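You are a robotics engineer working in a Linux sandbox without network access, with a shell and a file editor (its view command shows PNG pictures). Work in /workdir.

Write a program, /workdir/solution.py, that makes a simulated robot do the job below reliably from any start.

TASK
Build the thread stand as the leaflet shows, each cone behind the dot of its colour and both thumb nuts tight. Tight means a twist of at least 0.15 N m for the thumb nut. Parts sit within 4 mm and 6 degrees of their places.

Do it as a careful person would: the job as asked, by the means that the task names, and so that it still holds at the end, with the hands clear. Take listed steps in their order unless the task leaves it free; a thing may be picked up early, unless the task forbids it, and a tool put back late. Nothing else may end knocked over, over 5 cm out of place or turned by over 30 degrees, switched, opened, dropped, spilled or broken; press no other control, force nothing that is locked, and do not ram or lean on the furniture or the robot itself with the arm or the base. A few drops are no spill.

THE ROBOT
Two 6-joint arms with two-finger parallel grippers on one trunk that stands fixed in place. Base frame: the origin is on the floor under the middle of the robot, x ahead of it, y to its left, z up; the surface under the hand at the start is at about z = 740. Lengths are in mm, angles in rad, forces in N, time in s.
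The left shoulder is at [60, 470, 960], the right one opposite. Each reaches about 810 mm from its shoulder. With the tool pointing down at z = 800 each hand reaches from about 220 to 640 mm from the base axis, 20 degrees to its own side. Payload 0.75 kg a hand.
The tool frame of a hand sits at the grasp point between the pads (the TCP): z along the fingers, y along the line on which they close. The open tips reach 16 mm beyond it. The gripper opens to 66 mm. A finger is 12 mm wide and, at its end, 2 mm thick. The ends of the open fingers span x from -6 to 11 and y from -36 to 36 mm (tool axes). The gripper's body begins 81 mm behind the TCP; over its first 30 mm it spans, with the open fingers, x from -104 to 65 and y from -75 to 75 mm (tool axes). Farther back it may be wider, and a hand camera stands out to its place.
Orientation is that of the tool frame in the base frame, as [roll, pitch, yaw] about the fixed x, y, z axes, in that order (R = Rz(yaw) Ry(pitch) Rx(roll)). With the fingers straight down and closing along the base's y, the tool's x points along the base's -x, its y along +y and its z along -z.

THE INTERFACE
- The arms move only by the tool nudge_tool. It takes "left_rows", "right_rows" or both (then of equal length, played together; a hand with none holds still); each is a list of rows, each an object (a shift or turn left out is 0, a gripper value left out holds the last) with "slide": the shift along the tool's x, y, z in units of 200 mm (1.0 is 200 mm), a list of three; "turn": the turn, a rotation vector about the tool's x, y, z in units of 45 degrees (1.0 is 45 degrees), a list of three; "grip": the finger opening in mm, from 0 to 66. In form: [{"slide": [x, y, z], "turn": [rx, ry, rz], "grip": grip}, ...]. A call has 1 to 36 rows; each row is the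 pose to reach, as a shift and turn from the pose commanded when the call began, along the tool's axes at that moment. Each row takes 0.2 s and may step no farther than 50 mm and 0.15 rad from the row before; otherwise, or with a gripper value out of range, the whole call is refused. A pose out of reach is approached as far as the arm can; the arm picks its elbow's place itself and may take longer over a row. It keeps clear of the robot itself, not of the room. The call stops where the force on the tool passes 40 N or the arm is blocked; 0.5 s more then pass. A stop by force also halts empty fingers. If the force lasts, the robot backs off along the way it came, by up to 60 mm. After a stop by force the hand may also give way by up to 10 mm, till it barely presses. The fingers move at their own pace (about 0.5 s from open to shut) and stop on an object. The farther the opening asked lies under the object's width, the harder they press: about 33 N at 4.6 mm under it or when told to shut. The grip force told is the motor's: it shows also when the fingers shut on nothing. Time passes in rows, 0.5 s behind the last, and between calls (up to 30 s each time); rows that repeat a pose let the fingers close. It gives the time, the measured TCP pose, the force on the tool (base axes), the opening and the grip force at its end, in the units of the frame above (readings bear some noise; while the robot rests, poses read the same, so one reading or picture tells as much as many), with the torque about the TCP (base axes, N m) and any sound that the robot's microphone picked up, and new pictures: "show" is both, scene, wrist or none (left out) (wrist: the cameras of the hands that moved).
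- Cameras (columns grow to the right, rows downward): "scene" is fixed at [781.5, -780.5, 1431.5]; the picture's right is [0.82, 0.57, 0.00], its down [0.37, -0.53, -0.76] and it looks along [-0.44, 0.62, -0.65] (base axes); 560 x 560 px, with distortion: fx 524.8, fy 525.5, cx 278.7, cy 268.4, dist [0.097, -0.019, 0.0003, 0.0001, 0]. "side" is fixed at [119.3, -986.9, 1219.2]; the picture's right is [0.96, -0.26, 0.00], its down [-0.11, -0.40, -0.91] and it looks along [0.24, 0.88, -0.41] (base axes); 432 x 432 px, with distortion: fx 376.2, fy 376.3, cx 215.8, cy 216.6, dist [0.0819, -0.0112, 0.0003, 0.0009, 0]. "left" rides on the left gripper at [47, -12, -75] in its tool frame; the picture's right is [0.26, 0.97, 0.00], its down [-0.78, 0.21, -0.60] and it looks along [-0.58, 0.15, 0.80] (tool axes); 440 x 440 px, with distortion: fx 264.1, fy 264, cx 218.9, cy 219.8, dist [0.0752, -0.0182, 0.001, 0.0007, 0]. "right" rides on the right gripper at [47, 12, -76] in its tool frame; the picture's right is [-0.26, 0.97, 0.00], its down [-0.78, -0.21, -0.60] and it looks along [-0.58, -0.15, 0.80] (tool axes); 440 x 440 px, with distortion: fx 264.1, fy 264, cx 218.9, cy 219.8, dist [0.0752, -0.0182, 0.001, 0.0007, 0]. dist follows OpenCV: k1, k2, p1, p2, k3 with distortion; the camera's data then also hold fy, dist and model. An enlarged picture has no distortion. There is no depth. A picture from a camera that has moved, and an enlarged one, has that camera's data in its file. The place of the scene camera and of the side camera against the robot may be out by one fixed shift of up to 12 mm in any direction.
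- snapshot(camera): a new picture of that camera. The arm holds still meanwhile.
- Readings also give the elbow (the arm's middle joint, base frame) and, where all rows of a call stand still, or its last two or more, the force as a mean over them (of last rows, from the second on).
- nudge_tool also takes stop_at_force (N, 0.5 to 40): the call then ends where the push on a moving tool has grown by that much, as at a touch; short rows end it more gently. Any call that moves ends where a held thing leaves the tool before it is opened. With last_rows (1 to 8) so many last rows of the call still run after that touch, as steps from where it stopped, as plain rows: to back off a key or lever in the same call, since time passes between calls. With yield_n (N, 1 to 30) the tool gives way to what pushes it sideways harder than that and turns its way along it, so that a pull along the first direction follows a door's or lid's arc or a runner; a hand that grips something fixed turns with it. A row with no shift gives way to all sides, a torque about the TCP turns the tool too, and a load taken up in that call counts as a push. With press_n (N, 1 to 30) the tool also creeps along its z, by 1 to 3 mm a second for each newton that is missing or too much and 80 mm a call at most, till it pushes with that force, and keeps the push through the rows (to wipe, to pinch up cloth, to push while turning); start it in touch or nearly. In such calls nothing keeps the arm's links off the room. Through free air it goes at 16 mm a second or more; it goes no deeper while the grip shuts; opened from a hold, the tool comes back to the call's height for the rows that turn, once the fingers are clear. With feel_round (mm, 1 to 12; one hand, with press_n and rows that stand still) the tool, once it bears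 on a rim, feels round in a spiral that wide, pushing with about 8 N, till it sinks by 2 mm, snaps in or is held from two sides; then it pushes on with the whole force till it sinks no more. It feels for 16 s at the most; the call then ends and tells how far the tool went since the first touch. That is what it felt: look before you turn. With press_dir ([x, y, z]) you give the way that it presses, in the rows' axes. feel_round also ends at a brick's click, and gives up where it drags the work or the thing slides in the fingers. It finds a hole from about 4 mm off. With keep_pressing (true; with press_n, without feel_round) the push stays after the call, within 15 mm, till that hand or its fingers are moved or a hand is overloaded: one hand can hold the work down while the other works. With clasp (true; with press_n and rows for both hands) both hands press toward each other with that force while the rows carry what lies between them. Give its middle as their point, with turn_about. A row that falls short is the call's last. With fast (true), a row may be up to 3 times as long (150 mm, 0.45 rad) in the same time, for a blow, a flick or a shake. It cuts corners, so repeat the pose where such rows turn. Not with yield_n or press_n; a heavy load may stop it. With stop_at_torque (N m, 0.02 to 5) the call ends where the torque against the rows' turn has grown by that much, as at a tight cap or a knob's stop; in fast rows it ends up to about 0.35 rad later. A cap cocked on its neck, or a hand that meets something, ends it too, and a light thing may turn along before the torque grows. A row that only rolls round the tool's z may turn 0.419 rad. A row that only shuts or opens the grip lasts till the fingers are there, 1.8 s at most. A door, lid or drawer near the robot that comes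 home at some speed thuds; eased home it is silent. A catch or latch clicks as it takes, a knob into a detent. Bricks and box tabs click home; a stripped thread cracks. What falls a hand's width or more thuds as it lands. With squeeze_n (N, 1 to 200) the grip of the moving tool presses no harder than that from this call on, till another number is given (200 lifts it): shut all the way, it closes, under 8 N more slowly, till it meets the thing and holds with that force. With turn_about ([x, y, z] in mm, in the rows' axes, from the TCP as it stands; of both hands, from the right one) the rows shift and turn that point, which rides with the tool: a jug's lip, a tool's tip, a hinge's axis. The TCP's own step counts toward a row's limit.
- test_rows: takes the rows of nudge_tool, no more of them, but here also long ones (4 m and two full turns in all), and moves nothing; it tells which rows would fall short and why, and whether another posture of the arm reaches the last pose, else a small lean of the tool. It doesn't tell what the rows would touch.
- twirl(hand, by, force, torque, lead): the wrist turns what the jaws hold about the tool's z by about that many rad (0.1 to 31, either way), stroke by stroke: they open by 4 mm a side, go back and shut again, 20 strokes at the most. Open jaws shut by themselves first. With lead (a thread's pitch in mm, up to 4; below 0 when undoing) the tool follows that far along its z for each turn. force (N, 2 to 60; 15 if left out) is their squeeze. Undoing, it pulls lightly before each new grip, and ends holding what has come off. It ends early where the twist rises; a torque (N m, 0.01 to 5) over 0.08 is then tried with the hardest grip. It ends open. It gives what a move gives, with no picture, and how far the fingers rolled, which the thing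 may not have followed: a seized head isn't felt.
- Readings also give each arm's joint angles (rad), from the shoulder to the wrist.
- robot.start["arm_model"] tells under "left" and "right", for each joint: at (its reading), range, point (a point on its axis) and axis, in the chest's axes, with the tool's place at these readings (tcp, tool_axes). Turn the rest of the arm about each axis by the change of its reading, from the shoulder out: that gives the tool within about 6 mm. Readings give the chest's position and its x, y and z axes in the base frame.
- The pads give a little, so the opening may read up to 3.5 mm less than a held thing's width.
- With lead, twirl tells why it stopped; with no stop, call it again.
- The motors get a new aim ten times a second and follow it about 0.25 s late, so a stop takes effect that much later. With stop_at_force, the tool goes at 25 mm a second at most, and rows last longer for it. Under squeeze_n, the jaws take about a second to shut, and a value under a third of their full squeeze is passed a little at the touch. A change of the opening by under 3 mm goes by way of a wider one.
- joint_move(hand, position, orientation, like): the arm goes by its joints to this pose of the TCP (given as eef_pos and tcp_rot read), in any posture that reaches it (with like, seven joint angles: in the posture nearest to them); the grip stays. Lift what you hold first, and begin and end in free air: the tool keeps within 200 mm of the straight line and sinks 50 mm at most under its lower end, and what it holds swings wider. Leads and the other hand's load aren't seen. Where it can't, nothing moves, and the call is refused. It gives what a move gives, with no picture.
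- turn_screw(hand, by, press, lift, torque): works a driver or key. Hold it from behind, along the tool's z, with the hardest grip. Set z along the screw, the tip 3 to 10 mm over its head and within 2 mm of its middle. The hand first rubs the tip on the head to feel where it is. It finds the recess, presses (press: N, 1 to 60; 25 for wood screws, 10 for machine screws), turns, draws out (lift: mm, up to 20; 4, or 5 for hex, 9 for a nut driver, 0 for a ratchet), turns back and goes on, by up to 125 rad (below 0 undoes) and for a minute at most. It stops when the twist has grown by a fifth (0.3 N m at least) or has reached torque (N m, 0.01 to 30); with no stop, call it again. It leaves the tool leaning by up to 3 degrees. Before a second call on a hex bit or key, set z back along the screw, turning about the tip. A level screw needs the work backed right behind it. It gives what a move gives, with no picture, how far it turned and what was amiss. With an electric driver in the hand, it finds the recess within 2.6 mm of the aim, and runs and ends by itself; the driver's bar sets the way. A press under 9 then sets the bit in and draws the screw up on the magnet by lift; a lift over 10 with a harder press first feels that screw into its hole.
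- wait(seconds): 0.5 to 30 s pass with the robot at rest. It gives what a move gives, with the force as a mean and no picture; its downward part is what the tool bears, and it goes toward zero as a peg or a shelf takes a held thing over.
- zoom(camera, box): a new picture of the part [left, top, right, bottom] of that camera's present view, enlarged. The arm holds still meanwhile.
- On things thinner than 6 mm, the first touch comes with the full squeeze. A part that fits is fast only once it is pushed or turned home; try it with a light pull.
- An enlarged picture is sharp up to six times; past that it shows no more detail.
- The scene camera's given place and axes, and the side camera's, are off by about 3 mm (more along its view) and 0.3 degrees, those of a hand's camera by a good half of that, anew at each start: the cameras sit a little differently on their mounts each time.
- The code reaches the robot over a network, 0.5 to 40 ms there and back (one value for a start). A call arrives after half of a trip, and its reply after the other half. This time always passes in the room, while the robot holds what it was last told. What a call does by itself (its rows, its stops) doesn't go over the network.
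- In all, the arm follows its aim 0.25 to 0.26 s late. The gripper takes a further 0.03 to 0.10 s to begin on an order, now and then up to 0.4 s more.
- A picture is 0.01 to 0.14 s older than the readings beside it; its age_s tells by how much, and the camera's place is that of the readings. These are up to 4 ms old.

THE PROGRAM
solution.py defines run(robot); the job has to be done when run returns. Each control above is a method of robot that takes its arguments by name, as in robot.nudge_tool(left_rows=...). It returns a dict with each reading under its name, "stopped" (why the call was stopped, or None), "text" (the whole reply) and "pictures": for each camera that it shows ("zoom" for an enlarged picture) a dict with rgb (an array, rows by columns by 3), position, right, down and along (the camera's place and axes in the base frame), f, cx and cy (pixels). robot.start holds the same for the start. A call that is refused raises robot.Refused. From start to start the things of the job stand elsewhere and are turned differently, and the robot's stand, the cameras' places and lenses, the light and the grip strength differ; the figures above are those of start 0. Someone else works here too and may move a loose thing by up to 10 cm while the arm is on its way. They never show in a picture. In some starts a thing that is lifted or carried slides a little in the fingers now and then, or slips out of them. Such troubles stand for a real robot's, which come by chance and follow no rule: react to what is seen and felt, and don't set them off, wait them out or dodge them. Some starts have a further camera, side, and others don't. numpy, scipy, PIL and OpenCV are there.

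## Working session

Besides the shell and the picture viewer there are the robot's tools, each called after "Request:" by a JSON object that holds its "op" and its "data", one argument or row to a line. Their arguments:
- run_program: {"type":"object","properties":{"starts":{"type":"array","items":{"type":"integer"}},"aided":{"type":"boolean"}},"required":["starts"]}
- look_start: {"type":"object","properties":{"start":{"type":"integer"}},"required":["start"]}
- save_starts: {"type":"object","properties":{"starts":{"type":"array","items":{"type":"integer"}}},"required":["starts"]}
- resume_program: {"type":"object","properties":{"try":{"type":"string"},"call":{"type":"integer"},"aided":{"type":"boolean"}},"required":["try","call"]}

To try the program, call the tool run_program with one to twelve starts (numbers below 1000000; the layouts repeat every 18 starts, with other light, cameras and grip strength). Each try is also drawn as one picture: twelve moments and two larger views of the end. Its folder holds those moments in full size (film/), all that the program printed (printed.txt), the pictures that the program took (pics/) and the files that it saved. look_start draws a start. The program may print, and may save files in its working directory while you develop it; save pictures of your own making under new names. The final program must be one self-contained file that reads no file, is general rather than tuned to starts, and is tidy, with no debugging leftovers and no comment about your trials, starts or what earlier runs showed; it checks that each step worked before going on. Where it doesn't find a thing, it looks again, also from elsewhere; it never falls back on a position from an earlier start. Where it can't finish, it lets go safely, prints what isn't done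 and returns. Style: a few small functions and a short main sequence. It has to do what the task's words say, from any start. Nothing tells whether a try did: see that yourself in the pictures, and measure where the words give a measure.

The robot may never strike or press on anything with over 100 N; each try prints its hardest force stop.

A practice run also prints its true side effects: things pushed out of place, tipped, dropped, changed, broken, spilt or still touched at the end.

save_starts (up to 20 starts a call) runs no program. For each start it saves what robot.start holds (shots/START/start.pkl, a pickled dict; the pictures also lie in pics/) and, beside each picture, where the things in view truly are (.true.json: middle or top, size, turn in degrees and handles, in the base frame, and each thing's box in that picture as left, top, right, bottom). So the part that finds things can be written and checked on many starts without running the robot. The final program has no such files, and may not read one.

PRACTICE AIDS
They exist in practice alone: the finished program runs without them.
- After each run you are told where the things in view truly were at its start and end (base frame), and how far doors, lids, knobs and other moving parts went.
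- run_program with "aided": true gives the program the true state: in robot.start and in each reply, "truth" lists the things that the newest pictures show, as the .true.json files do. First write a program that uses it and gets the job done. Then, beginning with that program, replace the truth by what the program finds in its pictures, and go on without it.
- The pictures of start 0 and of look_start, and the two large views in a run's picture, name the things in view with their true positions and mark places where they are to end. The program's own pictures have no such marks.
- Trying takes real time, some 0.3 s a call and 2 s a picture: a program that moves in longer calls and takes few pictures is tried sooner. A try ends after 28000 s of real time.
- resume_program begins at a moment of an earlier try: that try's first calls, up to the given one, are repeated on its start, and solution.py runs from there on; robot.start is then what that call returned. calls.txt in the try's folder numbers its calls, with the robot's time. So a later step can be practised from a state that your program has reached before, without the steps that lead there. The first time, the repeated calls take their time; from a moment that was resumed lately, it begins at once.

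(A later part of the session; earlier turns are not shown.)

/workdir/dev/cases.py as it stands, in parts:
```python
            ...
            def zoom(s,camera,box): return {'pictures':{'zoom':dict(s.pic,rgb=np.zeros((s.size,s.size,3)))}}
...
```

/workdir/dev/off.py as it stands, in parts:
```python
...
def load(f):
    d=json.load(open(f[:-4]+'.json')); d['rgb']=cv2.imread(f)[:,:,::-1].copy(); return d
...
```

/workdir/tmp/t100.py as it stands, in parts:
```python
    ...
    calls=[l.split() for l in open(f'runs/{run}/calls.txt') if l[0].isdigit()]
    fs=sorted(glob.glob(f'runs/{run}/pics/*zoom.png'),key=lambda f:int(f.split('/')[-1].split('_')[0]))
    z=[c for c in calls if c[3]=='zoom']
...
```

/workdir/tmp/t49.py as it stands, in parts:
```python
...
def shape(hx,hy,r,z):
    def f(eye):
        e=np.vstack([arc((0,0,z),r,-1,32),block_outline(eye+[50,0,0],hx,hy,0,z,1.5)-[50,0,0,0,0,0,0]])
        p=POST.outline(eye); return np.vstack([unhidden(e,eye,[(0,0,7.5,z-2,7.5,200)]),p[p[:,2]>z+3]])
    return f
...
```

View /workdir/tmp/vA.png

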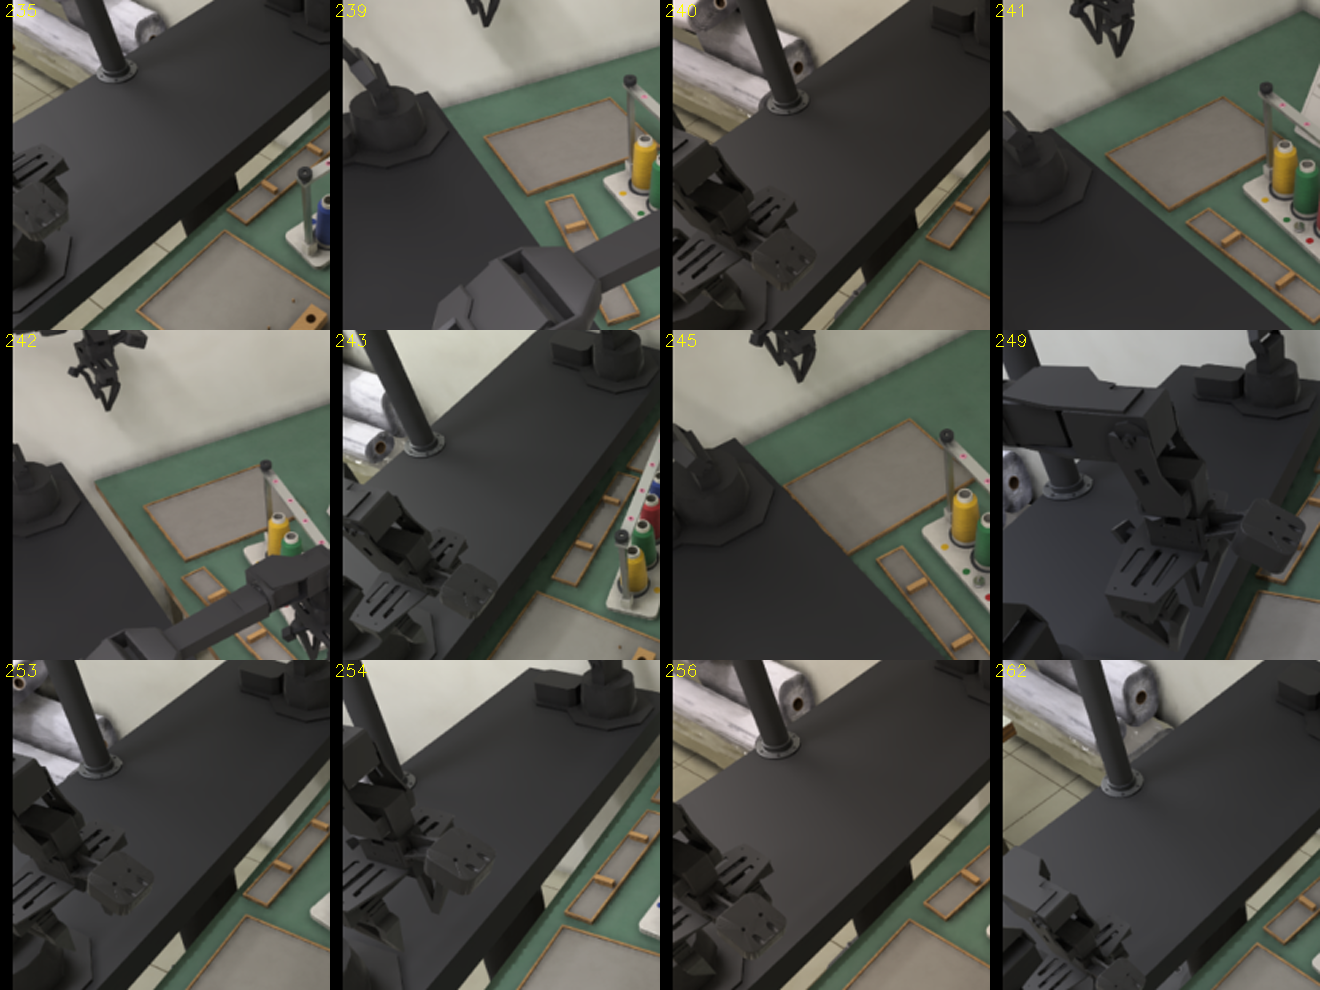

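View /workdir/tmp/vB.png

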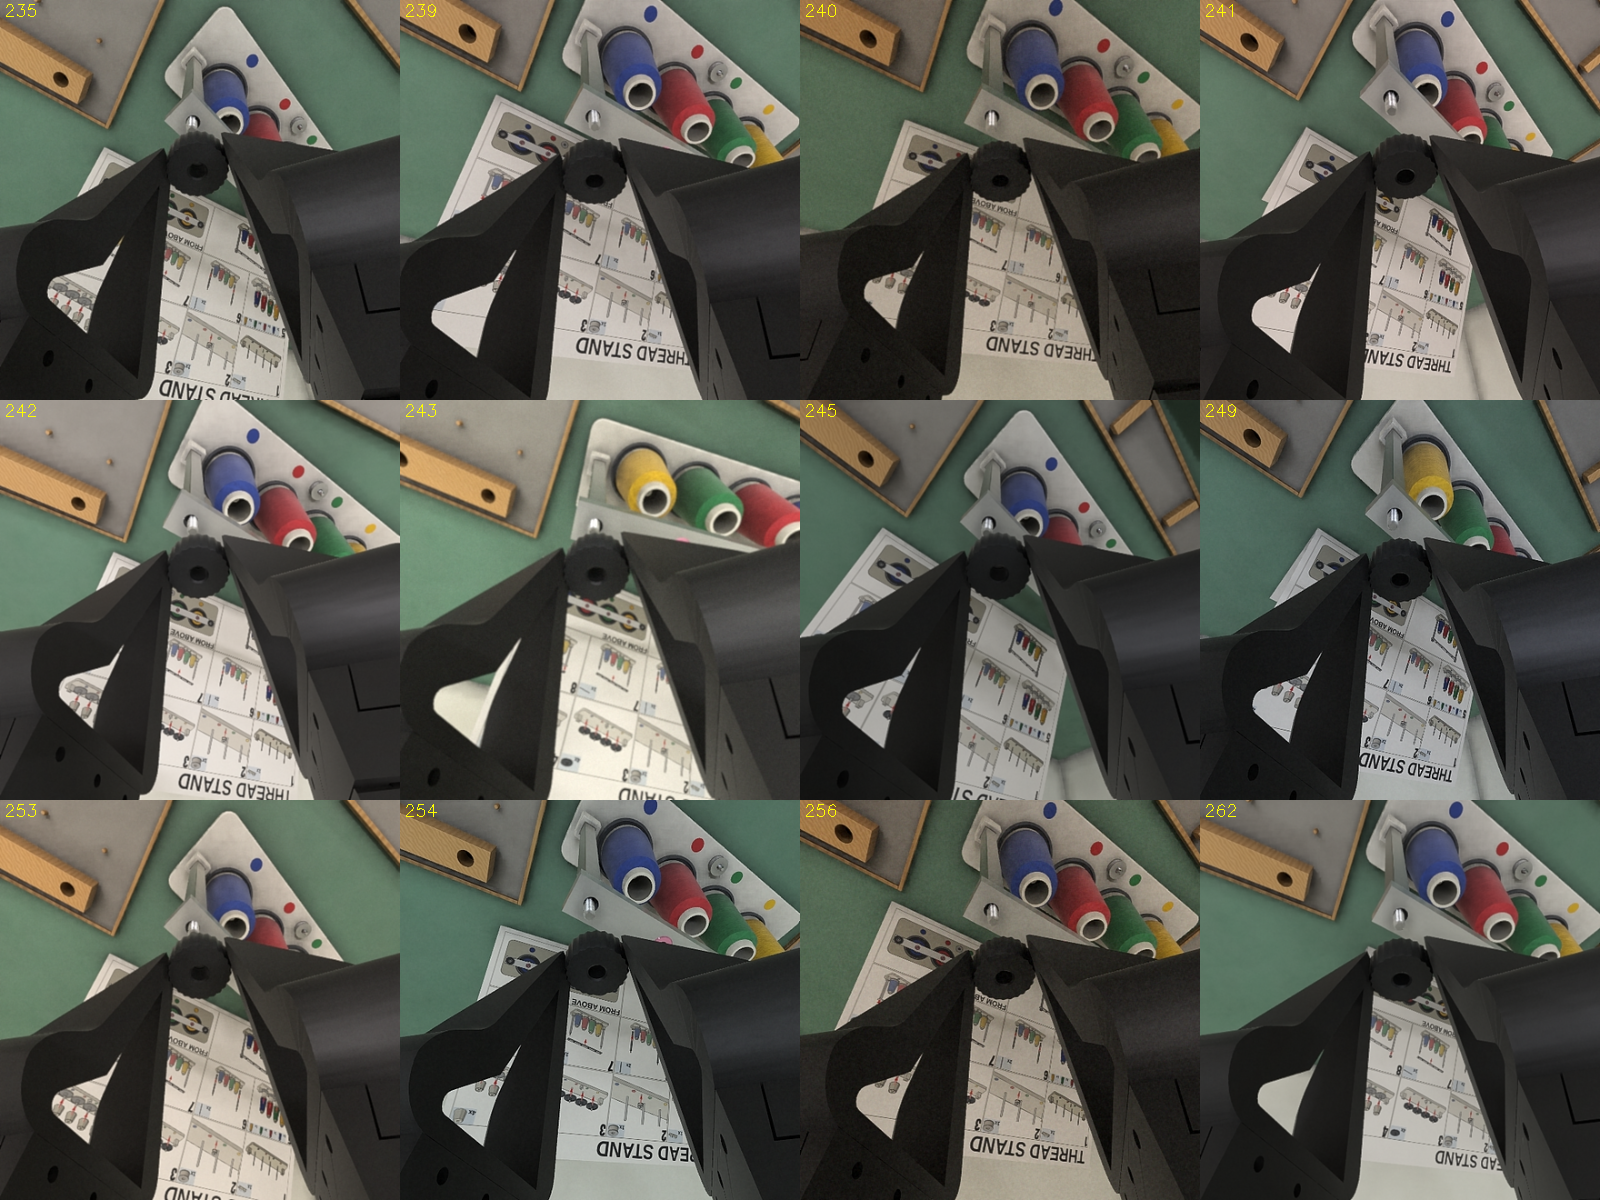

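```bash
cd /workdir && python3 - <<'EOF'
import glob,cv2,numpy as np,json
A=[];B=[]
for r in sorted(glob.glob('runs/038_*')):
    im=cv2.imread(sorted(glob.glob(r+'/film/*.png'))[-1]); h,w=im.shape[:2]; im=im[:,(w-h)//2:(w+h)//2]
    a=cv2.resize(im[int(.1*h):int(.66*h),int(.26*h):int(.82*h)],(330,330),interpolation=cv2.INTER_CUBIC); cv2.putText(a,r[-3:],(4,16),0,.55,(0,255,255),1); A.append(a)
    if r[-3:] in('243','249'):
        fs=sorted(glob.glob(r+'/pics/*zoom.png'),key=lambda f:int(f.split('/')[-1].split('_')[0]))
        wide=[f for f in fs if json.load(open(f[:-3]+'json'))['f']<330]
        for f in (wide[-13],wide[-7]):
            b=cv2.resize(cv2.imread(f),(330,330)); cv2.putText(b,r[-3:],(4,16),0,.55,(0,255,255),1); B.append(b)
A+=B
cv2.imwrite('tmp/vA.png',np.vstack([np.hstack(A[i:i+4]) for i in (0,4,8,12)]))
EOF
grep -nE "#|open\(|import " solution.py | cut -c1-150 | head -70; grep -niE "start [0-9]|trial|debug|truth|pickle|imwrite" solution.py
```

```text
8:import itertools
9:from dataclasses import dataclass
10:from functools import lru_cache, partial
12:import cv2
13:import numpy as np
14:from numpy import pi, radians
15:from numpy.linalg import inv, norm
16:from scipy.ndimage import gaussian_filter1d
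17:from scipy.spatial.transform import Rotation
24:# ---------------------------------------------------------------- geometry
90:# -------------------------------------------------------------- kinematics
133:# ------------------------------------------------------------------ vision
186:# An outline is an array with one row for each edge point: place, direction and
187:# shade (1 if the picture is lighter to the left of the direction, -1 if darker).
282:    share: float = 0.0      # of the outline in view, how much lies on an edge
376:# ------------------------------------------------------------------- parts
529:        self.home = self.pose       # where it last rested
783:# --------------------------------------------------------------------- arm
785:SAG = radians([0, 0.135, 0.11, 0.5, 0.4, 0])                # per N m of weight
786:FRICTION = radians([0.14, 0.1, 0.12, 0.24, 0.3, 0.25])      # how far a joint trails its aim
787:LOAD_FRICTION = radians([0, 0.09, 0.1, 0.1, 0.1, 0])        # more of that per N m
808:        self.errors = np.zeros(14)      # joint offsets, camera mount, flex of shoulder and elbow
810:        self.goal = self.way = None     # where the joints were last sent, and in which direction
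811:        self.trim = np.zeros((2, 6))    # learnt additions to sag and friction
812:        self.gains = np.ones(3)         # the camera's white balance
813:        self.load = self.hold = None    # the part in the fingers and its pose in the tool's frame
999:# ------------------------------------------------------------------- bench
1012:        self.place = np.zeros(3)        # x, y and heading of the base
1016:        self.worktop = None             # the stretch of table that the trays span
1017:        self.reserved = []              # room where nothing is to be set down
1018:        self.missing = []               # parts that were not found again
1190:# ---------------------------------------------------------------- planning
1211:        as_read = clearances(arm, q - arm.errors[:6], gap, [TRUNK]).min(-2)     # the robot's own guard goes by this
1390:# ----------------------------------------------------------------- looking
1466:# ---------------------------------------------------------------- handling
1667:# -------------------------------------------------------------- assembling
1670:TIGHT, ENOUGH, AMPLE = 0.15, 0.172, 0.225       # twists in N m: as asked, and with a small and a large margin
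1899:# -------------------------------------------------------------------- main
```

View /workdir/tmp/vA.png

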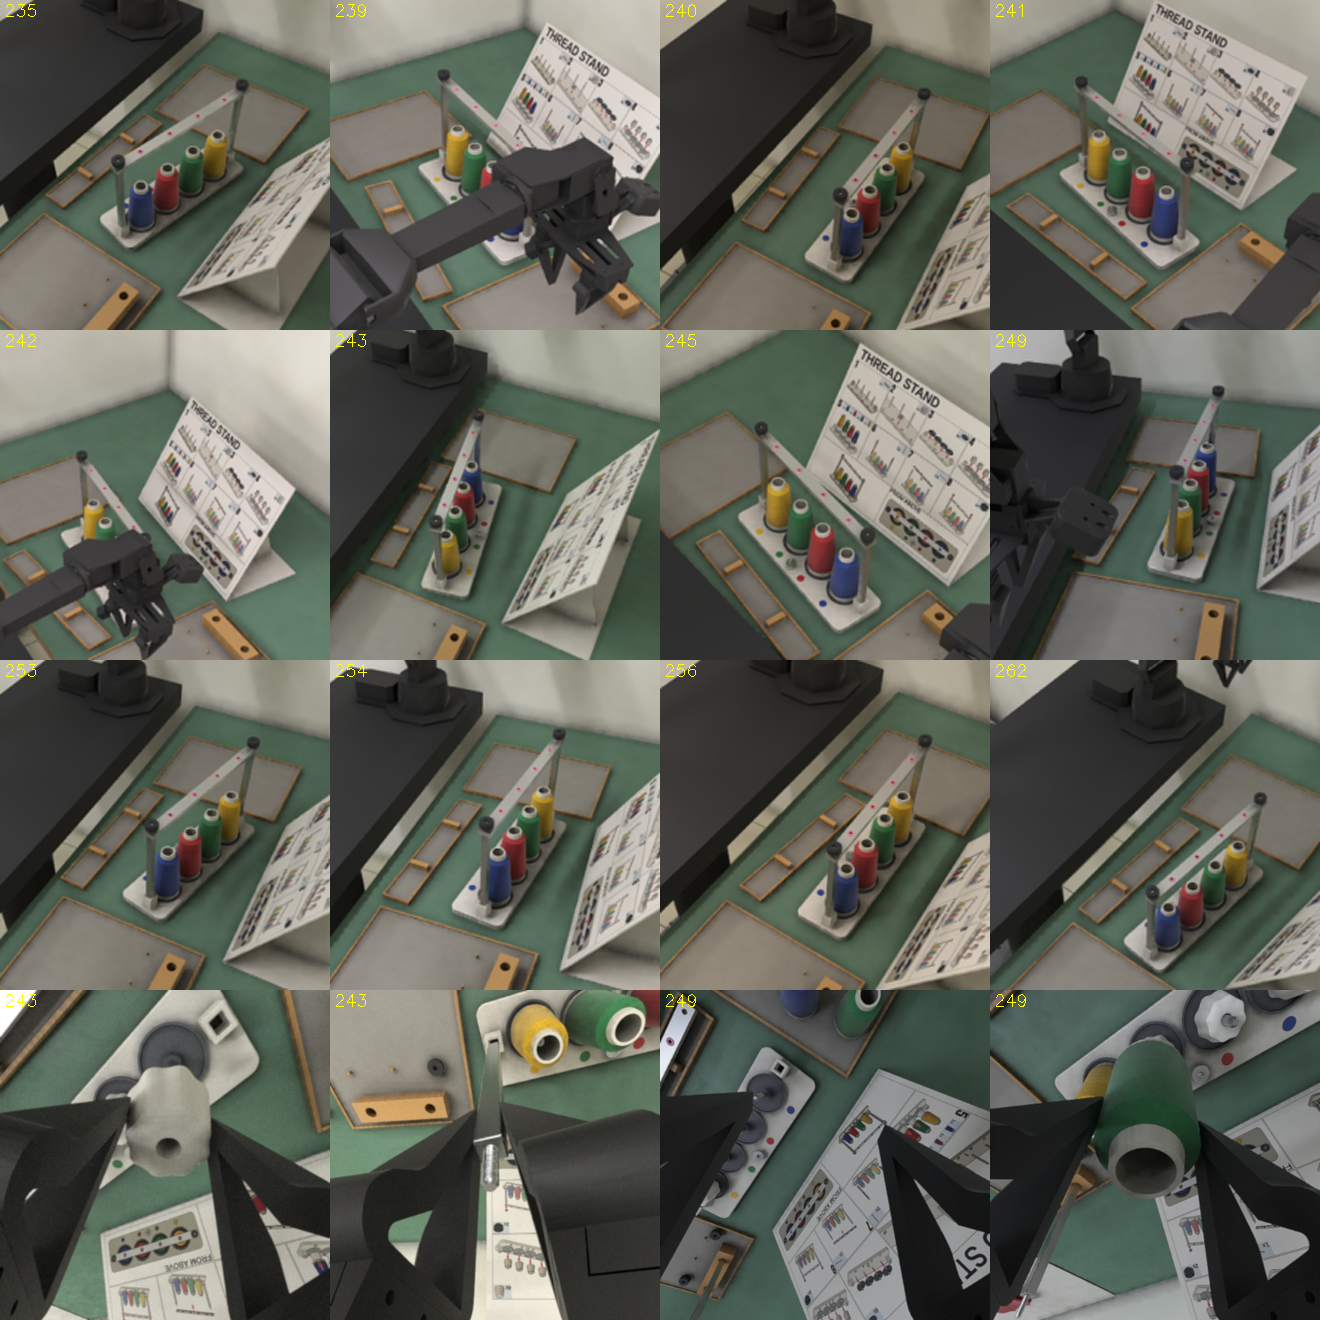

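```bash
cd /workdir && python3 - <<'EOF'
import glob,cv2,numpy as np
cv2.imwrite('tmp/v.png',np.hstack([cv2.resize(cv2.imread(sorted(glob.glob(f'runs/038_start{n}/pics/*zoom.png'),key=lambda f:int(f.split('/')[-1].split('_')[0]))[-1]),(350,350)) for n in (239,242)]))
EOF
cmp solution.py runs/038_start262/solution.py && echo final in place
```

```text
final in place
```

View /workdir/tmp/v.png

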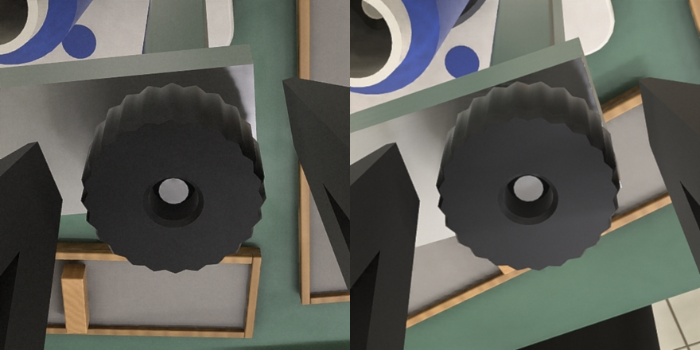

